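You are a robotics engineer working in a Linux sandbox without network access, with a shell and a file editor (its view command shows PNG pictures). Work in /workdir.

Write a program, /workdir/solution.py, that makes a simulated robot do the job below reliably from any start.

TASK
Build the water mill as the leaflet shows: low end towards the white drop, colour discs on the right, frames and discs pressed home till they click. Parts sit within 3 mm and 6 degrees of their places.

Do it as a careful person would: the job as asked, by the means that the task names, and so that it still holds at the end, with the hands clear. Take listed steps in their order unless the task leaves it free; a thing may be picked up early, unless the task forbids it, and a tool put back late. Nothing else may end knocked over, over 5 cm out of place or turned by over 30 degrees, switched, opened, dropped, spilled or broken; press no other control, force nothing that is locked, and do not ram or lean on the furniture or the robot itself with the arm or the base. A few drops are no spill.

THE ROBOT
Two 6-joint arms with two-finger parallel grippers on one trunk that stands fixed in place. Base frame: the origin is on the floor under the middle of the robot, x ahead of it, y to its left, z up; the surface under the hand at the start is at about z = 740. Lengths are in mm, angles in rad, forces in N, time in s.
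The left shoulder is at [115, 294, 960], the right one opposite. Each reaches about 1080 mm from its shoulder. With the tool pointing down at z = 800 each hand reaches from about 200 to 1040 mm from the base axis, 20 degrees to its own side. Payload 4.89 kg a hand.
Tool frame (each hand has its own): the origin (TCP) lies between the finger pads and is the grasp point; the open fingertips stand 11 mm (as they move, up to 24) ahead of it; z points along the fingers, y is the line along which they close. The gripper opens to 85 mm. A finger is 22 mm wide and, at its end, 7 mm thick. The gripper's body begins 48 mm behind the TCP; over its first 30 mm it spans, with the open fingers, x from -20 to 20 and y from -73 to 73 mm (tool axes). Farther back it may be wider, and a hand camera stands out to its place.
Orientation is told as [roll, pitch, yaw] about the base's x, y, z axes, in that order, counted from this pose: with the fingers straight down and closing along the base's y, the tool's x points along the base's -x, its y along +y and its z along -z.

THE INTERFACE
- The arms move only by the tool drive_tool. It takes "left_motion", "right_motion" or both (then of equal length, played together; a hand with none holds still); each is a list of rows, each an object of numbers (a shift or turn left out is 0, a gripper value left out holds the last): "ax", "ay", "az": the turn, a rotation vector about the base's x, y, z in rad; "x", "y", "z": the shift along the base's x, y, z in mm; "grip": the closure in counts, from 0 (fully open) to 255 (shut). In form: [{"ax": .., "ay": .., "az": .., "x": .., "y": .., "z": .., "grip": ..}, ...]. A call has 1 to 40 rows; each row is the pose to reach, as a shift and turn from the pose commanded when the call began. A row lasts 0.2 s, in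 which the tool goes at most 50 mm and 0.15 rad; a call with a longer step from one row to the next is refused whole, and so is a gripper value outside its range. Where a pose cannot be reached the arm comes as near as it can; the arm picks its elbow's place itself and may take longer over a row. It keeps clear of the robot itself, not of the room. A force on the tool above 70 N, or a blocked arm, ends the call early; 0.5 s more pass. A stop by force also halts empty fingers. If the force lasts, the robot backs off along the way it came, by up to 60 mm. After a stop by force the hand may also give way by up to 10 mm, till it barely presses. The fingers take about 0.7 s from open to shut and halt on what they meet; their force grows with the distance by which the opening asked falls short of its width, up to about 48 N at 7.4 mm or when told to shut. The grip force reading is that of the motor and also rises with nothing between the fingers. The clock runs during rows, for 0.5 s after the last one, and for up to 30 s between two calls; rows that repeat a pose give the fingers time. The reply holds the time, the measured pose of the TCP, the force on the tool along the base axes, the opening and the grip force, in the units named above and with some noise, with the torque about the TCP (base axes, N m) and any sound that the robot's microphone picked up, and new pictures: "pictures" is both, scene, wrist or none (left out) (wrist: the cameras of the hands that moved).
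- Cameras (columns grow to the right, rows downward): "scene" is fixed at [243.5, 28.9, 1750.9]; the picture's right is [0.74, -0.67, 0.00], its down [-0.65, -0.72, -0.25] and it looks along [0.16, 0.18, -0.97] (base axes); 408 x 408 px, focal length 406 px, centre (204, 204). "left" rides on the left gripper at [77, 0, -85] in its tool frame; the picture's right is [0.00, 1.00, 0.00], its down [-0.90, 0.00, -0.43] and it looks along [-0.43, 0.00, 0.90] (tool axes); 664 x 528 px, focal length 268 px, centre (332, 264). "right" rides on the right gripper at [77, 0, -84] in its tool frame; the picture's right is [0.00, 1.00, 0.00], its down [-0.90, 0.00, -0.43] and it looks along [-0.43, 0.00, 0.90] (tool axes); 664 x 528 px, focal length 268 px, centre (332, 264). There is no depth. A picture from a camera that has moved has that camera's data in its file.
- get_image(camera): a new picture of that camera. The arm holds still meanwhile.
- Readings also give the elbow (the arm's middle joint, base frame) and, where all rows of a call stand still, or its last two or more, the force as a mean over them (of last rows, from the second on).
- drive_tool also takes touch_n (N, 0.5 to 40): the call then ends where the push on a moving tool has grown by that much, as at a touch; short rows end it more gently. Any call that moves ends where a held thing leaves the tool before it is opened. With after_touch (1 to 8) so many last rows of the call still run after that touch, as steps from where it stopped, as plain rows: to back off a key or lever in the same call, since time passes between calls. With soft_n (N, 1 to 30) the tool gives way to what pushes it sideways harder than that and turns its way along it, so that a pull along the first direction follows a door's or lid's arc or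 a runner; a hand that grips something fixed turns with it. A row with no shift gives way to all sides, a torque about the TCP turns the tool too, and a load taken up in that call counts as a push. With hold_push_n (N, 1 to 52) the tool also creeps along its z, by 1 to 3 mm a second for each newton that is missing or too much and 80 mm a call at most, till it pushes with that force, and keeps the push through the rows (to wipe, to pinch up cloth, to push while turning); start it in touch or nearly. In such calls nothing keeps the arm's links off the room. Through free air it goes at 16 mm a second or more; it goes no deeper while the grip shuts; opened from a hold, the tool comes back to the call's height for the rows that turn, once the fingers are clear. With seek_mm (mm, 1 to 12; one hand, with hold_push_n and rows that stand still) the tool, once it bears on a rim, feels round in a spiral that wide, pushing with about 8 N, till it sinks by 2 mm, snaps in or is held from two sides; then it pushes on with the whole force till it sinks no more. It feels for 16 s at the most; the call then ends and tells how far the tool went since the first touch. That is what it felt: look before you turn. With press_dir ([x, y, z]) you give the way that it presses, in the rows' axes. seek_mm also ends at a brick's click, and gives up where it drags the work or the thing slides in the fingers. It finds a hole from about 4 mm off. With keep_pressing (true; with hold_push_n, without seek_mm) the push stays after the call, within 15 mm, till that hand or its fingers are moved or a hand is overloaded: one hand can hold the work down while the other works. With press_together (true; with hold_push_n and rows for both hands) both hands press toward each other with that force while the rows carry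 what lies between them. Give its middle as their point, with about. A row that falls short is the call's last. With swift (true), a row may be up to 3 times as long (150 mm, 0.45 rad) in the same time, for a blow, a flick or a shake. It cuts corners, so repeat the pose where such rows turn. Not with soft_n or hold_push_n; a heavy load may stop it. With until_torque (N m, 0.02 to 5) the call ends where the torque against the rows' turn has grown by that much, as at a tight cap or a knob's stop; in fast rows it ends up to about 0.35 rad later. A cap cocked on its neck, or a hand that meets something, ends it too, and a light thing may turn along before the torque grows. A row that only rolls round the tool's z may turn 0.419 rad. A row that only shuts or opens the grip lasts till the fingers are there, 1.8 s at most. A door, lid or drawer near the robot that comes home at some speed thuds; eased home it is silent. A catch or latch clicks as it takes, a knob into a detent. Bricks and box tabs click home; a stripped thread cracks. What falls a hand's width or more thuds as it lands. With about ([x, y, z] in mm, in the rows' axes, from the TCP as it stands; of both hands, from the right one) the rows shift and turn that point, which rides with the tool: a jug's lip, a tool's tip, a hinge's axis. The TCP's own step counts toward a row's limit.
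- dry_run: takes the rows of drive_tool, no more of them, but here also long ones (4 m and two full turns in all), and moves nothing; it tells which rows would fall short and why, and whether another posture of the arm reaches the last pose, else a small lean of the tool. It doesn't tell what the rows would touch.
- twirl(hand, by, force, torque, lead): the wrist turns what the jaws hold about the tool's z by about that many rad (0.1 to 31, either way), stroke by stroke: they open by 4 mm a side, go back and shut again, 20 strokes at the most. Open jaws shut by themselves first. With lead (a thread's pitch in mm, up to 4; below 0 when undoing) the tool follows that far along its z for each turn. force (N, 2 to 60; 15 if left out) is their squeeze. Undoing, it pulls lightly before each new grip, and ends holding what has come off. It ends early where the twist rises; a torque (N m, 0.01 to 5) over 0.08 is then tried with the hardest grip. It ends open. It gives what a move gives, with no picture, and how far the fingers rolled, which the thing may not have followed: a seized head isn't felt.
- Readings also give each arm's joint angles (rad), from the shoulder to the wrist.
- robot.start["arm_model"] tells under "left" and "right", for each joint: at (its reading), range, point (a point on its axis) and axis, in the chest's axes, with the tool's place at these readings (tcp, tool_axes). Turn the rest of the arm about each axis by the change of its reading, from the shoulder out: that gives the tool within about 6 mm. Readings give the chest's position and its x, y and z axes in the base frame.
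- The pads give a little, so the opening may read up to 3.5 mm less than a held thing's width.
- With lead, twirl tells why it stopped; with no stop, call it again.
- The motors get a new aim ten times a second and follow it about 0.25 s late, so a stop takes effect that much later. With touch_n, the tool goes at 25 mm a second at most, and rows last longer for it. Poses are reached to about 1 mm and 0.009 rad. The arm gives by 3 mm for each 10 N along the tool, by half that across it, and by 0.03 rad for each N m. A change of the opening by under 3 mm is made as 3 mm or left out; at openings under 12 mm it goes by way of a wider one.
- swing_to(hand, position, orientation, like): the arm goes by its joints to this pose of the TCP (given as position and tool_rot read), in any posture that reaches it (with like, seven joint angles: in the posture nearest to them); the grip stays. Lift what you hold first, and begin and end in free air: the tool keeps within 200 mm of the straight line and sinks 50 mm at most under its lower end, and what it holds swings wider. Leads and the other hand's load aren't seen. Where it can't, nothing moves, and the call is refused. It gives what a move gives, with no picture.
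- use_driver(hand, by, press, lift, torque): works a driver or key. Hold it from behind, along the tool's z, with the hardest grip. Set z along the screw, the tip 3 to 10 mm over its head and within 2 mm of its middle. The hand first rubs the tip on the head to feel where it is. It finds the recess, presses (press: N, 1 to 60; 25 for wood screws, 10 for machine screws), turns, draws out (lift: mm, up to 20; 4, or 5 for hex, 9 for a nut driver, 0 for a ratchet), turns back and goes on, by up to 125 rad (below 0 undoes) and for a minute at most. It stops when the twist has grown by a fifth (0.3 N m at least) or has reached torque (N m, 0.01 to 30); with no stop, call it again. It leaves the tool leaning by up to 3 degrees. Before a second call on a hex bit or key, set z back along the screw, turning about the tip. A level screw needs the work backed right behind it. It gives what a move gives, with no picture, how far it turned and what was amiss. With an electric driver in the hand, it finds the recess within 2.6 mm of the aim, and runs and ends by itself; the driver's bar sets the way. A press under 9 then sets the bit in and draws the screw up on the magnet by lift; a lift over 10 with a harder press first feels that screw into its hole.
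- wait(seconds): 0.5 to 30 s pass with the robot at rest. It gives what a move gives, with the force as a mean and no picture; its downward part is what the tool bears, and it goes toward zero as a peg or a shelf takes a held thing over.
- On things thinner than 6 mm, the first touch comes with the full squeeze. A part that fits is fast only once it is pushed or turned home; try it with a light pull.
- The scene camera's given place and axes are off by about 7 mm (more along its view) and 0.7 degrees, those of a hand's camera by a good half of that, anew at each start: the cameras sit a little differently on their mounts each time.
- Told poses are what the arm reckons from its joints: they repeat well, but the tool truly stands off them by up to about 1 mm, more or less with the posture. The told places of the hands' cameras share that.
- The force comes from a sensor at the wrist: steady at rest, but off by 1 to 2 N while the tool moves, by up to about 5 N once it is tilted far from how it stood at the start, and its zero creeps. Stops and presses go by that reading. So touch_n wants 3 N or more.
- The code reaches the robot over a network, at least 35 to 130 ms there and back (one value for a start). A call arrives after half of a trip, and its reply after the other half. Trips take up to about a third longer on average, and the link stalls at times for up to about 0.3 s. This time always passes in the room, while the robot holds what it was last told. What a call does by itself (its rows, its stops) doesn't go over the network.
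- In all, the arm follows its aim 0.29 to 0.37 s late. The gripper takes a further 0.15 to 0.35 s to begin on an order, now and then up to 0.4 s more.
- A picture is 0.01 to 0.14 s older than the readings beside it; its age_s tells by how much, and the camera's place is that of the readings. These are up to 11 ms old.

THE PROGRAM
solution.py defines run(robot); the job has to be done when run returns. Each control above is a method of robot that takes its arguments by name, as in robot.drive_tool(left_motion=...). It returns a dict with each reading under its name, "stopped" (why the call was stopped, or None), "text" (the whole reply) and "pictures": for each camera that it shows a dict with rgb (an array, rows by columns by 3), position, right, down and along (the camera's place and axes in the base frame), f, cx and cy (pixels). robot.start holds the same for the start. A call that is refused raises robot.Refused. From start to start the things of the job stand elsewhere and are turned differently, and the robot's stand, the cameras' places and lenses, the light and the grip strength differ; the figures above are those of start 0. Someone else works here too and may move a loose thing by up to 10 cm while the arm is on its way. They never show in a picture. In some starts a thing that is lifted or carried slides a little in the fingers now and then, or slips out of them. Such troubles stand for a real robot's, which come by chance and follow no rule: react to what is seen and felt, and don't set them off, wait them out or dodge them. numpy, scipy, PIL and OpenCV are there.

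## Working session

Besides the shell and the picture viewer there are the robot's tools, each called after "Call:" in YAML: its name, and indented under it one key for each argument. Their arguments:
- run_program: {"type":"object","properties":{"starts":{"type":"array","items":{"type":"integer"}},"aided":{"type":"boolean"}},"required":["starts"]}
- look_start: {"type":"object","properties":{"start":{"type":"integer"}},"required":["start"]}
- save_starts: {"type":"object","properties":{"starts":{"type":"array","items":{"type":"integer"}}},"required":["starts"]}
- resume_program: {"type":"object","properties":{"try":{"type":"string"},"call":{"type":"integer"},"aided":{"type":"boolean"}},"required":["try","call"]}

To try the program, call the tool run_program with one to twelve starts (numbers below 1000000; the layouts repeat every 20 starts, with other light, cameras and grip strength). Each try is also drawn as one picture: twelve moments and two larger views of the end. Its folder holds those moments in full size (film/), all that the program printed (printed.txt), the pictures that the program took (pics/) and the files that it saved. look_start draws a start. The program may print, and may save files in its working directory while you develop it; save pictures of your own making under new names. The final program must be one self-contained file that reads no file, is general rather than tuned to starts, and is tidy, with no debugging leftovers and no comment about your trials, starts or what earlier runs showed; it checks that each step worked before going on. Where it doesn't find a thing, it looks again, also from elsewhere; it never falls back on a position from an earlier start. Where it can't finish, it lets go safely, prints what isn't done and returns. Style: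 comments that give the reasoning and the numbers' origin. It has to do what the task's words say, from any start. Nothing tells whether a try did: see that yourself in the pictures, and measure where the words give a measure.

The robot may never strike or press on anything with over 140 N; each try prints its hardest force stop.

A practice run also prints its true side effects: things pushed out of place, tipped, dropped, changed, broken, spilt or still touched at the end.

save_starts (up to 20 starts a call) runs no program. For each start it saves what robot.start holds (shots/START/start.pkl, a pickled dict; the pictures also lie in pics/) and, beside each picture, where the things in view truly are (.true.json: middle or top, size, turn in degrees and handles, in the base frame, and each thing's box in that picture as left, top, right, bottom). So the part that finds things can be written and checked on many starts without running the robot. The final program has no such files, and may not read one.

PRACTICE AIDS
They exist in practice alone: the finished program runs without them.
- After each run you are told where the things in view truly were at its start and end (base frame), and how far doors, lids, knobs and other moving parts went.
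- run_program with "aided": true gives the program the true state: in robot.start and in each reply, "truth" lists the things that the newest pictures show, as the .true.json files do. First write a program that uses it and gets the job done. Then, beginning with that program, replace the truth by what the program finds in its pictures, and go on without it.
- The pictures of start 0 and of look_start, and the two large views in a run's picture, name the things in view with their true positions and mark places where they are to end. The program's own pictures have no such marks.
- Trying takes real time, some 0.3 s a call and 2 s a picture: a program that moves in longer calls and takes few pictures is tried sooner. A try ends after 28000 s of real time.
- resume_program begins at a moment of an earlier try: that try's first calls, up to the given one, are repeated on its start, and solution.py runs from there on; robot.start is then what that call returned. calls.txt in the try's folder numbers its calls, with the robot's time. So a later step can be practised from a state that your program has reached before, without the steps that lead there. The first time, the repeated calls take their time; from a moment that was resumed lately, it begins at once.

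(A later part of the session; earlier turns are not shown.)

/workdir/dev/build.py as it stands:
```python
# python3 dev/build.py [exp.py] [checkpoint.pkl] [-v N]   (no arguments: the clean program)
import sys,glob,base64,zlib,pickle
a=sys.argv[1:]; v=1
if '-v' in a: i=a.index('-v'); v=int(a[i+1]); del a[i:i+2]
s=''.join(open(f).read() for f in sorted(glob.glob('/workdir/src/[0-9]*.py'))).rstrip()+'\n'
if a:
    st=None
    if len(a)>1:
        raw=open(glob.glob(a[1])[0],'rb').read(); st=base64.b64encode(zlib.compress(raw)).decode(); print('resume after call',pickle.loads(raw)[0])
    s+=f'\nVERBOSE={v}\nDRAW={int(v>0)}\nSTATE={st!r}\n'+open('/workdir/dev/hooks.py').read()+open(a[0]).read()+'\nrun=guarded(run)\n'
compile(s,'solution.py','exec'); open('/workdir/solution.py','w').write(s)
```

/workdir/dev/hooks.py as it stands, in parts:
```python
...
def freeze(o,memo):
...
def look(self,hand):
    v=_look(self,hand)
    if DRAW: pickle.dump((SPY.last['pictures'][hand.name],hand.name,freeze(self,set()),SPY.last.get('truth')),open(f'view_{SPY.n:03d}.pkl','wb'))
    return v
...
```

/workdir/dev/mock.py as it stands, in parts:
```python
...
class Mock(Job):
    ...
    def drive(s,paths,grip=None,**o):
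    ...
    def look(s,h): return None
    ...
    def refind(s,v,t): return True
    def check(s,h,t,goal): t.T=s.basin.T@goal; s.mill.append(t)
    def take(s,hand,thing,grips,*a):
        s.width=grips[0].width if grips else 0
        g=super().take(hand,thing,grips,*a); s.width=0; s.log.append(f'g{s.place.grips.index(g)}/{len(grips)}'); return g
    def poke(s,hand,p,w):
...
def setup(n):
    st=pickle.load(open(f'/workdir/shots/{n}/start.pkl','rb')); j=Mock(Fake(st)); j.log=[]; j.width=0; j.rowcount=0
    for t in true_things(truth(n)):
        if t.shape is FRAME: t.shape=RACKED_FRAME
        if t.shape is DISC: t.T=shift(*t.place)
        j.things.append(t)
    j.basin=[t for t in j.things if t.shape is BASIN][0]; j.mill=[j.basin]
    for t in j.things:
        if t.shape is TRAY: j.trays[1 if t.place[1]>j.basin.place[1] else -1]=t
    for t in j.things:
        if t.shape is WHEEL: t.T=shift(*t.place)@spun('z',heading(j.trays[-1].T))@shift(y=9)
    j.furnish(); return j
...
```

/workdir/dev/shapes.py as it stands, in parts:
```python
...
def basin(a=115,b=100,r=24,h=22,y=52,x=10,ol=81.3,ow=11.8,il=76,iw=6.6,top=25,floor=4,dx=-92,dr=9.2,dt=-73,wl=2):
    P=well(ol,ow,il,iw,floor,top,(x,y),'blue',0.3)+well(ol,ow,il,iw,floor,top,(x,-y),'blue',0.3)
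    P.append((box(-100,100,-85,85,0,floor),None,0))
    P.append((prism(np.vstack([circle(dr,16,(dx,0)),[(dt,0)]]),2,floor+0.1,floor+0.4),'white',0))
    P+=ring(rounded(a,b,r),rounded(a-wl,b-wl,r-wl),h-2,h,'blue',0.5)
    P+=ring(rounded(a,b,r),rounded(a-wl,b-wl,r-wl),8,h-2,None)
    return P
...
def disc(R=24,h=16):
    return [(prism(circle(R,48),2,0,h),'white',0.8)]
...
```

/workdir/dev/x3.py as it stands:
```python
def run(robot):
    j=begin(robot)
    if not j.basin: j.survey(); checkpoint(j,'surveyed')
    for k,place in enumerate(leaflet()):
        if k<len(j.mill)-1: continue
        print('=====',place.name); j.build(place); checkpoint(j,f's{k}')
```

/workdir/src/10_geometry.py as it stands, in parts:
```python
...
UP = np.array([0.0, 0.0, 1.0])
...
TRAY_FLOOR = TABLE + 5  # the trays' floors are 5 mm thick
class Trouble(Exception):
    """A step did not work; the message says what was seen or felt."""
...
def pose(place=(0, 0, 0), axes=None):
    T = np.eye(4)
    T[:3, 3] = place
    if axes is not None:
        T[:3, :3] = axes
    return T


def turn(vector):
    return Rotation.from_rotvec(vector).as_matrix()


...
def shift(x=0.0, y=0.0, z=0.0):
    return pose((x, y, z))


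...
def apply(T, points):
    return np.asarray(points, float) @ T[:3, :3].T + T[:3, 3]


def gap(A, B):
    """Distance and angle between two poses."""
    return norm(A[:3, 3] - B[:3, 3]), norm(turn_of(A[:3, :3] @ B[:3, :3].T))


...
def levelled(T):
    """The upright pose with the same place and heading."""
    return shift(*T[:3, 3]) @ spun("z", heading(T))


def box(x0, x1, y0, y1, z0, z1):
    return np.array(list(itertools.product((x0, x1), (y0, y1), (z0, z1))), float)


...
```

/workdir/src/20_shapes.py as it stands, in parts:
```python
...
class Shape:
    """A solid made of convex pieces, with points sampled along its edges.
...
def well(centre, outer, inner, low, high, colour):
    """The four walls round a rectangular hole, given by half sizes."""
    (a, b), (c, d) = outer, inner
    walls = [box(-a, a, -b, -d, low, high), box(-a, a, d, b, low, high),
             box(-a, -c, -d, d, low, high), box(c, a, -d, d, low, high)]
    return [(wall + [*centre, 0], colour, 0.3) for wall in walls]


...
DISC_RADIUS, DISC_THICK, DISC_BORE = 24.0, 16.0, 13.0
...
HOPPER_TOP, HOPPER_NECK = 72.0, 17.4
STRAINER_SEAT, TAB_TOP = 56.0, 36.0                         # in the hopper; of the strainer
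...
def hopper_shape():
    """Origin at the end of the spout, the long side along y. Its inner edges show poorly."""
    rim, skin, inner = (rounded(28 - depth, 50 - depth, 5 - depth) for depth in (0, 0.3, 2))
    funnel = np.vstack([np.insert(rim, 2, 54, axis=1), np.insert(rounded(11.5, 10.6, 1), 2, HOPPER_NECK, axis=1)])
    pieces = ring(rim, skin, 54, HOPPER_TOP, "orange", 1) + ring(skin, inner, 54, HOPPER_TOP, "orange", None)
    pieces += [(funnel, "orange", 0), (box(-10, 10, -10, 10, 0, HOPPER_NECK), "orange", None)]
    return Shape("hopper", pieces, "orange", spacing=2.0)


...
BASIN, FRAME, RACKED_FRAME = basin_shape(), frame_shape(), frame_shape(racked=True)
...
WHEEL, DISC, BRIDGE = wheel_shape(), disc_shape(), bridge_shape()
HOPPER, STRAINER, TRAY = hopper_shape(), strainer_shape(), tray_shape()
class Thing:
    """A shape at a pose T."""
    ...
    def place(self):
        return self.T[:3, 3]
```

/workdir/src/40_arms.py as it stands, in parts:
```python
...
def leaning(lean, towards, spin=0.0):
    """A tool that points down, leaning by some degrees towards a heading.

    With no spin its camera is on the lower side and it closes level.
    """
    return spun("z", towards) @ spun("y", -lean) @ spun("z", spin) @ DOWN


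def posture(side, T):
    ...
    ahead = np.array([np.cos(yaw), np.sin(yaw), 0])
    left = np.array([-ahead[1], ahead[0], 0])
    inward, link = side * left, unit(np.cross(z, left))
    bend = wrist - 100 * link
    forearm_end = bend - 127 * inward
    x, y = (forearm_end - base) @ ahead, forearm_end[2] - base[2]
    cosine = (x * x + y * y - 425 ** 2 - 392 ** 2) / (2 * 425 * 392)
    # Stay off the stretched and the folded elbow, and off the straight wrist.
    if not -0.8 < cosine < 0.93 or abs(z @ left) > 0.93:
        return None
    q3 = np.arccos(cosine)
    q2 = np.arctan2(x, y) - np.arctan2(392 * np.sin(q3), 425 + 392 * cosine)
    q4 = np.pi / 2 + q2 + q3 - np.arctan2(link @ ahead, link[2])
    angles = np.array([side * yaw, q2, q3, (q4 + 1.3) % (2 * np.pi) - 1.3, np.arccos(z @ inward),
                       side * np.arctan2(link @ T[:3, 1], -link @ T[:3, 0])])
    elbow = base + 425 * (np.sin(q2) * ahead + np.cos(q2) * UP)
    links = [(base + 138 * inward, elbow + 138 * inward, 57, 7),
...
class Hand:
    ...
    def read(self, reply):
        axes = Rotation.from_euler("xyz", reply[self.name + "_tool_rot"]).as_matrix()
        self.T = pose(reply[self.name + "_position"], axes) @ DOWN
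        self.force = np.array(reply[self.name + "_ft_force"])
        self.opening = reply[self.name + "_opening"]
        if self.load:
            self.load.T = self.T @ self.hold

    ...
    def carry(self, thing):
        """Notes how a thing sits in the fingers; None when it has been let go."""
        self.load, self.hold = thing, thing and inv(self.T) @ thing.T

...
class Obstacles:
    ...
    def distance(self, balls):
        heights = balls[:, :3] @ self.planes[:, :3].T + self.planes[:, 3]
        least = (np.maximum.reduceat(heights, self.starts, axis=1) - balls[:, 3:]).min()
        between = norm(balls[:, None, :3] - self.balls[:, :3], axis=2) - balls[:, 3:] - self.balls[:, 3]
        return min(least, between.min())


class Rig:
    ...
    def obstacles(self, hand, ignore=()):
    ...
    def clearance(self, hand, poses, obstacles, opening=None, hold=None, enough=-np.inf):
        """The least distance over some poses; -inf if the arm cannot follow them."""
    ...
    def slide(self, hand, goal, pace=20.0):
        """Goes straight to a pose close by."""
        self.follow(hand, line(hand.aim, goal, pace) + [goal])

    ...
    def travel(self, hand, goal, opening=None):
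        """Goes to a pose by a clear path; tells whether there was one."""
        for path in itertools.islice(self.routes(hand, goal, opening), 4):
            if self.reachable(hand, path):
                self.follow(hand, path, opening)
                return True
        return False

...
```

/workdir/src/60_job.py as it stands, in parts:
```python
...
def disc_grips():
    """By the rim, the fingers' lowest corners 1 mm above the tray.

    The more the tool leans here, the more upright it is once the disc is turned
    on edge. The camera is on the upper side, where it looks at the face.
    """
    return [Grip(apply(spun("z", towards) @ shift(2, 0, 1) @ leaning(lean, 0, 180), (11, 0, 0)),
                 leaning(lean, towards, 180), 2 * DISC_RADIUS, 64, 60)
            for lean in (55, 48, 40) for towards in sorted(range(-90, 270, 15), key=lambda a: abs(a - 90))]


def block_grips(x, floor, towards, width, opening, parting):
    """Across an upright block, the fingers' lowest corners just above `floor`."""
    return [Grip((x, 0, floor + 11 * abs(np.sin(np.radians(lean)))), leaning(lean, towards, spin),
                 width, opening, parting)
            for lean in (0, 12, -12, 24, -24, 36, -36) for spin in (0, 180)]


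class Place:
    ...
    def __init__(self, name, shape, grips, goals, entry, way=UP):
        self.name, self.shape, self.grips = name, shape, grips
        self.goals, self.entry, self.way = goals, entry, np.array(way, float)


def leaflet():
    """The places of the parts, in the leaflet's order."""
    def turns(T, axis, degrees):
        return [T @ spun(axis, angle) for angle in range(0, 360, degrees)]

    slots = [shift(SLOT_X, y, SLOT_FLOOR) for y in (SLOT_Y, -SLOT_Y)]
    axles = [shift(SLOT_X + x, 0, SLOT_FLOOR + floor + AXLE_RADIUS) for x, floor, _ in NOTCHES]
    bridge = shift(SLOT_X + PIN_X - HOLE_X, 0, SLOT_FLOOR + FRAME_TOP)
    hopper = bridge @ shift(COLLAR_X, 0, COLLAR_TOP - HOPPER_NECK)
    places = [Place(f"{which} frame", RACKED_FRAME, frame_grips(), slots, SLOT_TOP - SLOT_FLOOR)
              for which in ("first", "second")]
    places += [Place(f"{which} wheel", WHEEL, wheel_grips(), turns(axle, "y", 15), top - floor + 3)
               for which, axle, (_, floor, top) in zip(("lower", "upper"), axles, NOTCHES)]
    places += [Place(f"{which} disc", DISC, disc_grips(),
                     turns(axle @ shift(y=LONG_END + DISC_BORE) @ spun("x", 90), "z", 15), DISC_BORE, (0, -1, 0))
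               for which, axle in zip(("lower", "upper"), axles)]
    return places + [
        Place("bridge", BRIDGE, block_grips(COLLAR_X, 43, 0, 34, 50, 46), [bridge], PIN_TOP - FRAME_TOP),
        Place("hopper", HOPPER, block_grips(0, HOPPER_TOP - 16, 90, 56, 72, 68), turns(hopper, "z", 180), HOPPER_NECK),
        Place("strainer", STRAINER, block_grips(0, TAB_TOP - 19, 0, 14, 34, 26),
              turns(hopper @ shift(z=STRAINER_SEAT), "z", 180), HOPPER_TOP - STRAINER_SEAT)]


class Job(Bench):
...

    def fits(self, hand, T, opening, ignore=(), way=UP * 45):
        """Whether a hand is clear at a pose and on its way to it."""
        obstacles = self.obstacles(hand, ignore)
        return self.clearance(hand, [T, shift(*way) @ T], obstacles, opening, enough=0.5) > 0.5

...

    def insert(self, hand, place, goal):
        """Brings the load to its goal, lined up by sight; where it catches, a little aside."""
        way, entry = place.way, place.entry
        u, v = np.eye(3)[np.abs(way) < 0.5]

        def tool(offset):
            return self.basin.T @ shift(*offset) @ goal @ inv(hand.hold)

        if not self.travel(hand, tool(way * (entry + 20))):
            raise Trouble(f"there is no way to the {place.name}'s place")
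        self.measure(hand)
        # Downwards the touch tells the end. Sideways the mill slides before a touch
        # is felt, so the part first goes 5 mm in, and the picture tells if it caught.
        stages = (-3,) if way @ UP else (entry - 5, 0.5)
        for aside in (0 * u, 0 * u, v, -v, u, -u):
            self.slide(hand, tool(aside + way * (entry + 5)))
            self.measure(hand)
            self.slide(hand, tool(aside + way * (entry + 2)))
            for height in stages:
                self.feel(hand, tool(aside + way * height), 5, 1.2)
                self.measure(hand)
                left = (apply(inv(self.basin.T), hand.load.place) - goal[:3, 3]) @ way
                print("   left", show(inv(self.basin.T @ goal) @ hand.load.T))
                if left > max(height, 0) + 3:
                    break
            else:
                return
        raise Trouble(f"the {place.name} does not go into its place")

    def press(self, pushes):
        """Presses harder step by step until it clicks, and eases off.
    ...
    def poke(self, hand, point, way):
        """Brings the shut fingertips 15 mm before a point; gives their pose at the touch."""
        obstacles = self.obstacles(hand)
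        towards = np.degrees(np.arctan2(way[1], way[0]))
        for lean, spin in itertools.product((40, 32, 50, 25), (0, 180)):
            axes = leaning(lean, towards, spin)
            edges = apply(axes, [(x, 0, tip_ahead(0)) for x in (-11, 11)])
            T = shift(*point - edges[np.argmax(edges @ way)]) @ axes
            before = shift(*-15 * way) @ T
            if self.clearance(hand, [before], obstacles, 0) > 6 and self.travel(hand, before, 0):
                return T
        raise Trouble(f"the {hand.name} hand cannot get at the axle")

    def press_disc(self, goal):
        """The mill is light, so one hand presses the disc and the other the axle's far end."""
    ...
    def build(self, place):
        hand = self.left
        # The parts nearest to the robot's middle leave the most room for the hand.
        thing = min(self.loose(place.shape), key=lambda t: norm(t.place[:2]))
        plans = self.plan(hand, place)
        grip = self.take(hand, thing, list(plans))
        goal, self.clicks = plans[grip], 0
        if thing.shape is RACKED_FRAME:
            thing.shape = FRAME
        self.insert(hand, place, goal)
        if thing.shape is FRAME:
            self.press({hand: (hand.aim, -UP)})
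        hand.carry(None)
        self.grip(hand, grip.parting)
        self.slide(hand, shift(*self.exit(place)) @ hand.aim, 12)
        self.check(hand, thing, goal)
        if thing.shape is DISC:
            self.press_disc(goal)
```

```bash
cd /workdir && df -h . | tail -1 && du -sh runs && python3 - <<'E'
p='src/40_arms.py'; s=open(p).read()
s=s.replace("if not -0.8 < cosine < 0.93","if not -0.86 < cosine < 0.93")
open(p,'w').write(s)
p='src/60_job.py'; s=open(p).read()
s=s.replace("for lean in (55, 48, 40) for towards","for lean in (55, 61, 49) for towards")
a=s.index("    def fits("); b=s.index("    def insert(")
s=s[:a]+'''    def fits(self, hand, T, opening, ignore=(), shifts=(UP * 45,), room=0.5):
        """Whether a hand has some room at a pose and at some shifts from it."""
        poses = [T] + [shift(*way) @ T for way in shifts]
        return self.clearance(hand, poses, self.obstacles(hand, ignore), opening, enough=room) > room

    def plan(self, hand, place):
        """For each grip, the goals at which the hand is clear with it, the best first.

        The best is where the tool is most upright and, of the two slots, the one
        further ahead of the camera.
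        """
        free = [goal for goal in place.goals if not any(
            thing.shape.name == place.shape.name and gap(thing.T, self.basin.T @ goal)[0] < 20 for thing in self.mill)]
        shifts = [place.exit, place.way * (place.entry + 20)] @ self.basin.T[:3, :3].T
        plans = {}
        for grip in place.grips:
            def rank(goal):
                z = (goal @ grip.T)[:3, 2]
                return round(z[2], 3), -z @ goal[:3, 3]

            plans[grip] = [goal for goal in sorted(free, key=rank)[:5]
                           if self.fits(hand, self.basin.T @ goal @ grip.T, grip.parting, shifts=shifts, room=3)]
        return {grip: goals for grip, goals in plans.items() if goals}

    def usable(self, hand, thing, grips, T=None):
        """The grips that have room at a thing, or would have if it stood at T."""
        T = thing.T if T is None else T
        return (grip for grip in grips if self.fits(hand, T @ grip.T, grip.opening, [thing]))

    def take(self, hand, thing, grips, rise=45):
        """Grasps a thing with the first grip that has room, looking again just before.

        Returns that grip, or None if none of them can be reached.
        """
        for _ in range(5):
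            grip = next((grip for grip in self.usable(hand, thing, grips)
                         if self.travel(hand, shift(z=rise) @ thing.T @ grip.T, grip.opening)), None)
            if not grip:
                return None
            planned = thing.T @ grip.T
            if not self.refind(self.look(hand), thing):
                raise Trouble(f"the {thing.shape.name} is not to be seen")
            at = thing.T @ grip.T
            if gap(at, planned)[0] > 8 or gap(at, planned)[1] > 0.1:
                continue
            self.slide(hand, shift(z=rise - 10) @ at)
            if not self.feel(hand, at, 8):
                self.grip(hand, 0)
                if abs(hand.opening - grip.width) < 3:
                    hand.width = hand.opening
                    hand.carry(thing)
                    self.slide(hand, shift(z=25) @ hand.aim, 8)
                    return grip
                self.grip(hand, grip.opening)
            self.slide(hand, shift(z=rise) @ at)
        raise Trouble(f"the {thing.shape.name} could not be grasped")

    def let_go(self, hand, opening, way=UP * 45):
        hand.carry(None)
        self.grip(hand, opening)
        self.slide(hand, shift(*way) @ hand.aim, 12)

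    def move_out(self, hand, disc, grips):
        """Moves a disc, taken from above, to where one of the leaning grips has room.

        The wheels' tray is free by now on both sides of their chocks.
        """
        upright = self.take(hand, disc, upright_disc_grips())
        if not upright:
            raise Trouble("the disc is out of reach")
        for y, x in itertools.product((80, -80), (40, 95, -10)):
            spot = levelled(self.trays[-1].T @ shift(x, y))
            spot[2, 3] = TRAY_FLOOR
            held = pose(spot[:3, 3], levelled(disc.T)[:3, :3]) @ inv(hand.hold)
            body = np.insert(apply(spot, [(0, 0, 34)]), 3, DISC_RADIUS + 4, axis=1)
            if self.obstacles(hand).distance(body) < 0:
                continue
            load, hand.load = hand.load, None
            roomy = self.fits(hand, held, upright.parting, [disc]) and any(self.usable(hand, disc, grips, spot))
            hand.load = load
            if roomy and self.travel(hand, shift(z=25) @ held):
                self.feel(hand, shift(z=-3) @ held, 5, 1.5)
                self.let_go(hand, upright.parting)
                return
        raise Trouble("there is no room to turn the disc")

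'''+s[b:]
s=s.replace('''def block_grips(''','''def upright_disc_grips():
    return [grip for towards in (0, 90, 45, 135) for grip in block_grips(0, 2, towards, 2 * DISC_RADIUS, 64, 60)]


def block_grips(''')
s=s.replace('''        self.goals, self.entry, self.way = goals, entry, np.array(way, float)
''','''        self.goals, self.entry, self.way = goals, entry, np.array(way, float)
        self.exit = UP * 45 if self.way @ UP else self.way * 25 + UP * 15     # for the open hand
''')
s=s.replace('''    def insert(self, hand, place, goal):
        """Brings the load to its goal, lined up by sight; where it catches, a little aside."""
''','''    def insert(self, hand, place, goals):
        """Brings the load to a goal, lined up by sight; where it catches, a little aside."""
''')
s=s.replace('''        if not self.travel(hand, tool(way * (entry + 20))):
            raise Trouble(f"there is no way to the {place.name}'s place")
''','''        for goal in goals:
            if self.travel(hand, tool(way * (entry + 20))):
                break
        else:
            raise Trouble(f"there is no way to the {place.name}'s place")
''')
s=s.replace('''            else:
                return
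        raise Trouble(f"the {place.name} does not''','''            else:
                return goal
        raise Trouble(f"the {place.name} does not''')
s=s.replace('''        for lean, spin in itertools.product((40, 32, 50, 25), (0, 180)):
            axes = leaning(lean, towards, spin)
''','''        for roll, lean, spin in itertools.product((0, 25, -25, 45), (40, 32, 50, 25, 60), (0, 180)):
            axes = pose(axes=turn(np.radians(-roll) * way * np.sign(way[1]))) @ leaning(lean, towards, spin)
''')
a=s.index("        plans = self.plan(hand, place)")
s=s[:a]+'''        plans = self.plan(hand, place)
        grip = self.take(hand, thing, plans)
        if not grip and thing.shape is DISC:
            self.move_out(hand, thing, plans)
            grip = self.take(hand, thing, plans)
        if not grip:
            raise Trouble(f"the {place.name} is out of reach")
        self.clicks = 0
        if thing.shape is RACKED_FRAME:
            thing.shape = FRAME
        goal = self.insert(hand, place, plans[grip])
        if thing.shape is FRAME:
            self.press({hand: (hand.aim, -UP)})
        self.let_go(hand, grip.parting, self.basin.T[:3, :3] @ place.exit)
        self.check(hand, thing, goal)
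        if thing.shape is DISC:
            self.press_disc(goal)
'''
open(p,'w').write(s)
p='dev/mock.py'; s=open(p).read()
s=s.replace('''        s.width=grips[0].width if grips else 0
        g=super().take(hand,thing,grips,*a); s.width=0; s.log.append(f'g{s.place.grips.index(g)}/{len(grips)}'); return g''','''        s.width=list(grips)[0].width if grips else 0
        g=super().take(hand,thing,grips,*a); s.width=0; s.log.append(f'g{s.place.grips.index(g)}/{len(grips)}' if g in s.place.grips else 'up' if g else 'none'); return g
    def feel(s,h,goal,*a):
        s.drive({h:[goal]}); return False''')
s=s.replace('''    j.basin=[''','''    if sum(t.shape is TRAY for t in j.things)<2:
        f=min([t for t in j.things if t.shape is RACKED_FRAME],key=lambda t:t.place[1]); j.things.append(Thing(TRAY,f.T@shift(-47,-35,-9)))
    j.basin=[''')
open(p,'w').write(s)
E
cat > dev/mockall.sh <<'E'
cd /workdir; (python3 dev/mock.py 0 1 2 3 4 5 6 7 8 9 > /tmp/m1.txt 2>&1 &  python3 dev/mock.py 10 11 12 13 14 15 16 17 18 19 > /tmp/m2.txt 2>&1; wait); cat /tmp/m1.txt /tmp/m2.txt
E
sh dev/mockall.sh
```

```text
/dev/vda        252G  1.8G   80G   3% /
338M	runs
0 [511. 165.] -1 | g0/8 | g0/8 | g0/14 | g0/14 | g0/72 l40 r40 | g0/72 l40 r32 | g0/12 | g0/14 | none FAIL strainer: Trouble('the strainer is out of reach') 715 4s
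1 [552. 149.] -175 | g0/8 | g0/8 | g0/14 | g1/14 | g5/72 l32 r40 | g2/72 l40 r40 | g0/12 | g0/14 | none FAIL strainer: Trouble('the strainer is out of reach') 749 3s
2 [621. 365.] -2 | g0/8 | g0/8 | g0/14 | g0/14 | g0/72 l40 r40 | g0/72 l40 r40 | g0/10 | g0/14 | none FAIL strainer: Trouble('the strainer is out of reach') 725 6s
3 [576. 363.] -2 | g0/8 | g0/8 | g0/14 | g0/14 | g1/48 l40 r40 | g0/72 l40 r40 | g0/11 | g0/14 | none FAIL strainer: Trouble('the strainer is out of reach') 729 3s
4 [568. 155.] 0 | g0/8 | g0/8 | g0/14 | g0/14 | g3/72 l32 r40 | g0/72 l32 r32 | g0/12 | g0/14 | none FAIL strainer: Trouble('the strainer is out of reach') 698 6s
5 [518. 155.] 0 | g0/8 | g2/8 | g0/14 | g0/14 | g3/48 l32 r40 | g0/72 l32 r40 | g0/12 | g0/14 | none FAIL strainer: Trouble('the strainer is out of reach') 715 3s
6 [750. 197.] -5 | g0/8 | g2/8 | g0/7 | g3/7 | g0/48 l32 r40 | g0/72 l32 r40 | g0/5 | g0/14 | none FAIL strainer: Trouble('the strainer is out of reach') 708 3s
7 [491. 226.] 2 | g0/8 | g0/8 | g0/14 | g0/14 | g48/72 l40 r40 | g2/72 l40 r25 | g0/10 | g0/14 | none FAIL strainer: Trouble('the strainer is out of reach') 737 5s
8 [450. 143.] 3 | g0/8 | g2/8 | g0/14 | g0/14 | g49/72 l40 r40 | g1/72 l32 r40 | g0/12 | g0/14 | none FAIL strainer: Trouble('the strainer is out of reach') 729 3s
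9 [526. 151.] -1 | g0/8 | g0/8 | g0/14 | g0/14 | g1/72 l40 r40 | g0/72 l40 r32 | g0/12 | g0/14 | none FAIL strainer: Trouble('the strainer is out of reach') 719 3s
10 [604. 153.] 2 | g0/8 | g0/8 | g0/14 | g0/14 | g0/72 l40 r40 | g0/72 l40 r40 | g0/12 | g0/14 | none FAIL strainer: Trouble('the strainer is out of reach') 718 3s
11 [616. 354.] 1 | g0/8 | g0/8 | g0/7 | g0/7 | g0/48 l40 r40 | g0/72 l40 r32 | g0/6 | g0/14 | none FAIL strainer: Trouble('the strainer is out of reach') 729 4s
12 [560. 207.] -4 | g0/8 | g0/8 | g0/7 | g0/7 | g0/72 l40 r40 | g0/72 l40 r32 | g0/6 | g0/14 | none FAIL strainer: Trouble('the strainer is out of reach') 719 3s
13 [638. 358.] 7 | g0/8 | g0/8 | g0/7 | g0/7 | g0/72 l40 r35 | g0/72 l40 r40 | g0/6 | g0/14 | none FAIL strainer: Trouble('the strainer is out of reach') 728 5s
14 [735. 357.] -3 | g0/8 | g0/8 | g0/14 | g0/14 | g0/72 l40 r35 | g0/72 l40 r40 | g0/9 | g0/14 | none FAIL strainer: Trouble('the strainer is out of reach') 717 7s
15 [687. 301.] 7 | g0/8 | g0/8 | g0/7 | g0/7 | g1/72 l40 r25 | g0/72 l40 r35 | g0/6 | g0/14 | none FAIL strainer: Trouble('the strainer is out of reach') 724 6s
16 [555. 205.] 3 | g0/8 | g0/8 | g0/14 | g0/14 | g1/72 l40 r40 | g0/72 l32 r32 | g0/11 | g0/14 | none FAIL strainer: Trouble('the strainer is out of reach') 723 5s
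17 [418. 255.] 0 | g0/8 | g0/8 | g0/7 | g0/7 | none up g4/72 l40 r25 | g4/72 l40 r40 | g0/5 | g0/14 | none FAIL strainer: Trouble('the strainer is out of reach') 795 5s
18 [537. 165.] -5 | g0/8 | g0/8 | g0/14 | g0/14 | g0/72 l32 r40 | g0/72 l32 r32 | g0/9 | g0/14 | none FAIL strainer: Trouble('the strainer is out of reach') 711 4s
19 [394. 146.] -5 | g0/8 | g0/8 | g0/14 | g0/14 | g0/48 l40 r40 | g52/72 l40 r40 | g0/12 | g0/14 | none FAIL strainer: Trouble('the strainer is out of reach') 722 4s
```

```bash
cd /workdir && python3 - <<'E'
p='src/20_shapes.py'; s=open(p).read()
s=s.replace('''    return Shape("hopper", pieces, "orange", spacing=2.0)''','''    walls = [corners for corners, _, _ in well((0, 0), (28, 50), (26, 48), 54, HOPPER_TOP, "orange")]
    return Shape("hopper", pieces, "orange", walls + [funnel, box(-20, 20, -20, 20, 0, 18)], spacing=2.0)''')
open(p,'w').write(s)
p='src/60_job.py'; s=open(p).read()
s=s.replace("block_grips(0, TAB_TOP - 19, 0, 14, 34, 26)","block_grips(0, TAB_TOP - 22, 0, 14, 34, 26)")
open(p,'w').write(s)
p='dev/hooks.py'; s=open(p).read()
s=s.replace("pickle.dump((SPY.last['pictures'][hand.name],hand.name,freeze(self,set()),SPY.last.get('truth'))","pickle.dump((SPY.last['pictures'][hand.name],hand.name,freeze(self,set()),SPY.last.get('truth'))")
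open(p,'w').write(s)
E
sh dev/mockall.sh | cut -c1-170; python3 dev/build.py dev/x3.py
```

```text
0 [511. 165.] -1 | g0/8 | g0/8 | g0/14 | g0/14 | g0/72 l40 r40 | g0/72 l40 r32 | g0/12 | g0/14 | g0/14 775 6s
1 [552. 149.] -175 | g0/8 | g0/8 | g0/14 | g1/14 | g5/72 l32 r40 | g2/72 l40 r40 | g0/12 | g0/14 | g0/14 823 4s
2 [621. 365.] -2 | g0/8 | g0/8 | g0/14 | g0/14 | g0/72 l40 r40 | g0/72 l40 r40 | g0/10 | g0/14 | g0/14 786 3s
3 [576. 363.] -2 | g0/8 | g0/8 | g0/14 | g0/14 | g1/48 l40 r40 | g0/72 l40 r40 | g0/11 | g0/14 | g0/14 789 3s
4 [568. 155.] 0 | g0/8 | g0/8 | g0/14 | g0/14 | g3/72 l32 r40 | g0/72 l32 r32 | g0/12 | g0/14 | g0/14 757 4s
5 [518. 155.] 0 | g0/8 | g2/8 | g0/14 | g0/14 | g3/48 l32 r40 | g0/72 l32 r40 | g0/12 | g0/14 | g0/14 775 3s
6 [750. 197.] -5 | g0/8 | g2/8 | g0/7 | g3/7 | g0/48 l32 r40 | g0/72 l32 r40 | g0/5 | g0/14 | g2/10 767 4s
7 [491. 226.] 2 | g0/8 | g0/8 | g0/14 | g0/14 | g48/72 l40 r40 | g2/72 l40 r25 | g0/10 | g0/14 | g0/14 799 5s
8 [450. 143.] 3 | g0/8 | g2/8 | g0/14 | g0/14 | g49/72 l40 r40 | g1/72 l32 r40 | g0/12 | g0/14 | g0/14 789 4s
9 [526. 151.] -1 | g0/8 | g0/8 | g0/14 | g0/14 | g1/72 l40 r40 | g0/72 l40 r32 | g0/12 | g0/14 | g0/14 780 4s
10 [604. 153.] 2 | g0/8 | g0/8 | g0/14 | g0/14 | g0/72 l40 r40 | g0/72 l40 r40 | g0/12 | g0/14 | g0/14 779 4s
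11 [616. 354.] 1 | g0/8 | g0/8 | g0/7 | g0/7 | g0/48 l40 r40 | g0/72 l40 r32 | g0/6 | g0/14 | g0/12 790 3s
12 [560. 207.] -4 | g0/8 | g0/8 | g0/7 | g0/7 | g0/72 l40 r40 | g0/72 l40 r32 | g0/6 | g0/14 | g0/12 780 3s
13 [638. 358.] 7 | g0/8 | g0/8 | g0/7 | g0/7 | g0/72 l40 r35 | g0/72 l40 r40 | g0/6 | g0/14 | g0/12 790 4s
14 [735. 357.] -3 | g0/8 | g0/8 | g0/14 | g0/14 | g0/72 l40 r35 | g0/72 l40 r40 | g0/9 | g0/14 | g0/14 778 6s
15 [687. 301.] 7 | g0/8 | g0/8 | g0/7 | g0/7 | g1/72 l40 r25 | g0/72 l40 r35 | g0/6 | g0/14 | g0/12 786 6s
16 [555. 205.] 3 | g0/8 | g0/8 | g0/14 | g0/14 | g1/72 l40 r40 | g0/72 l32 r32 | g0/11 | g0/14 | g0/14 782 5s
17 [418. 255.] 0 | g0/8 | g0/8 | g0/7 | g0/7 | none up g4/72 l40 r25 | g4/72 l40 r40 | g0/5 | g0/14 | g0/12 856 7s
18 [537. 165.] -5 | g0/8 | g0/8 | g0/14 | g0/14 | g0/72 l32 r40 | g0/72 l32 r32 | g0/9 | g0/14 | g0/14 772 6s
19 [394. 146.] -5 | g0/8 | g0/8 | g0/14 | g0/14 | g0/48 l40 r40 | g52/72 l40 r40 | g0/12 | g0/14 | g0/14 782 4s
```

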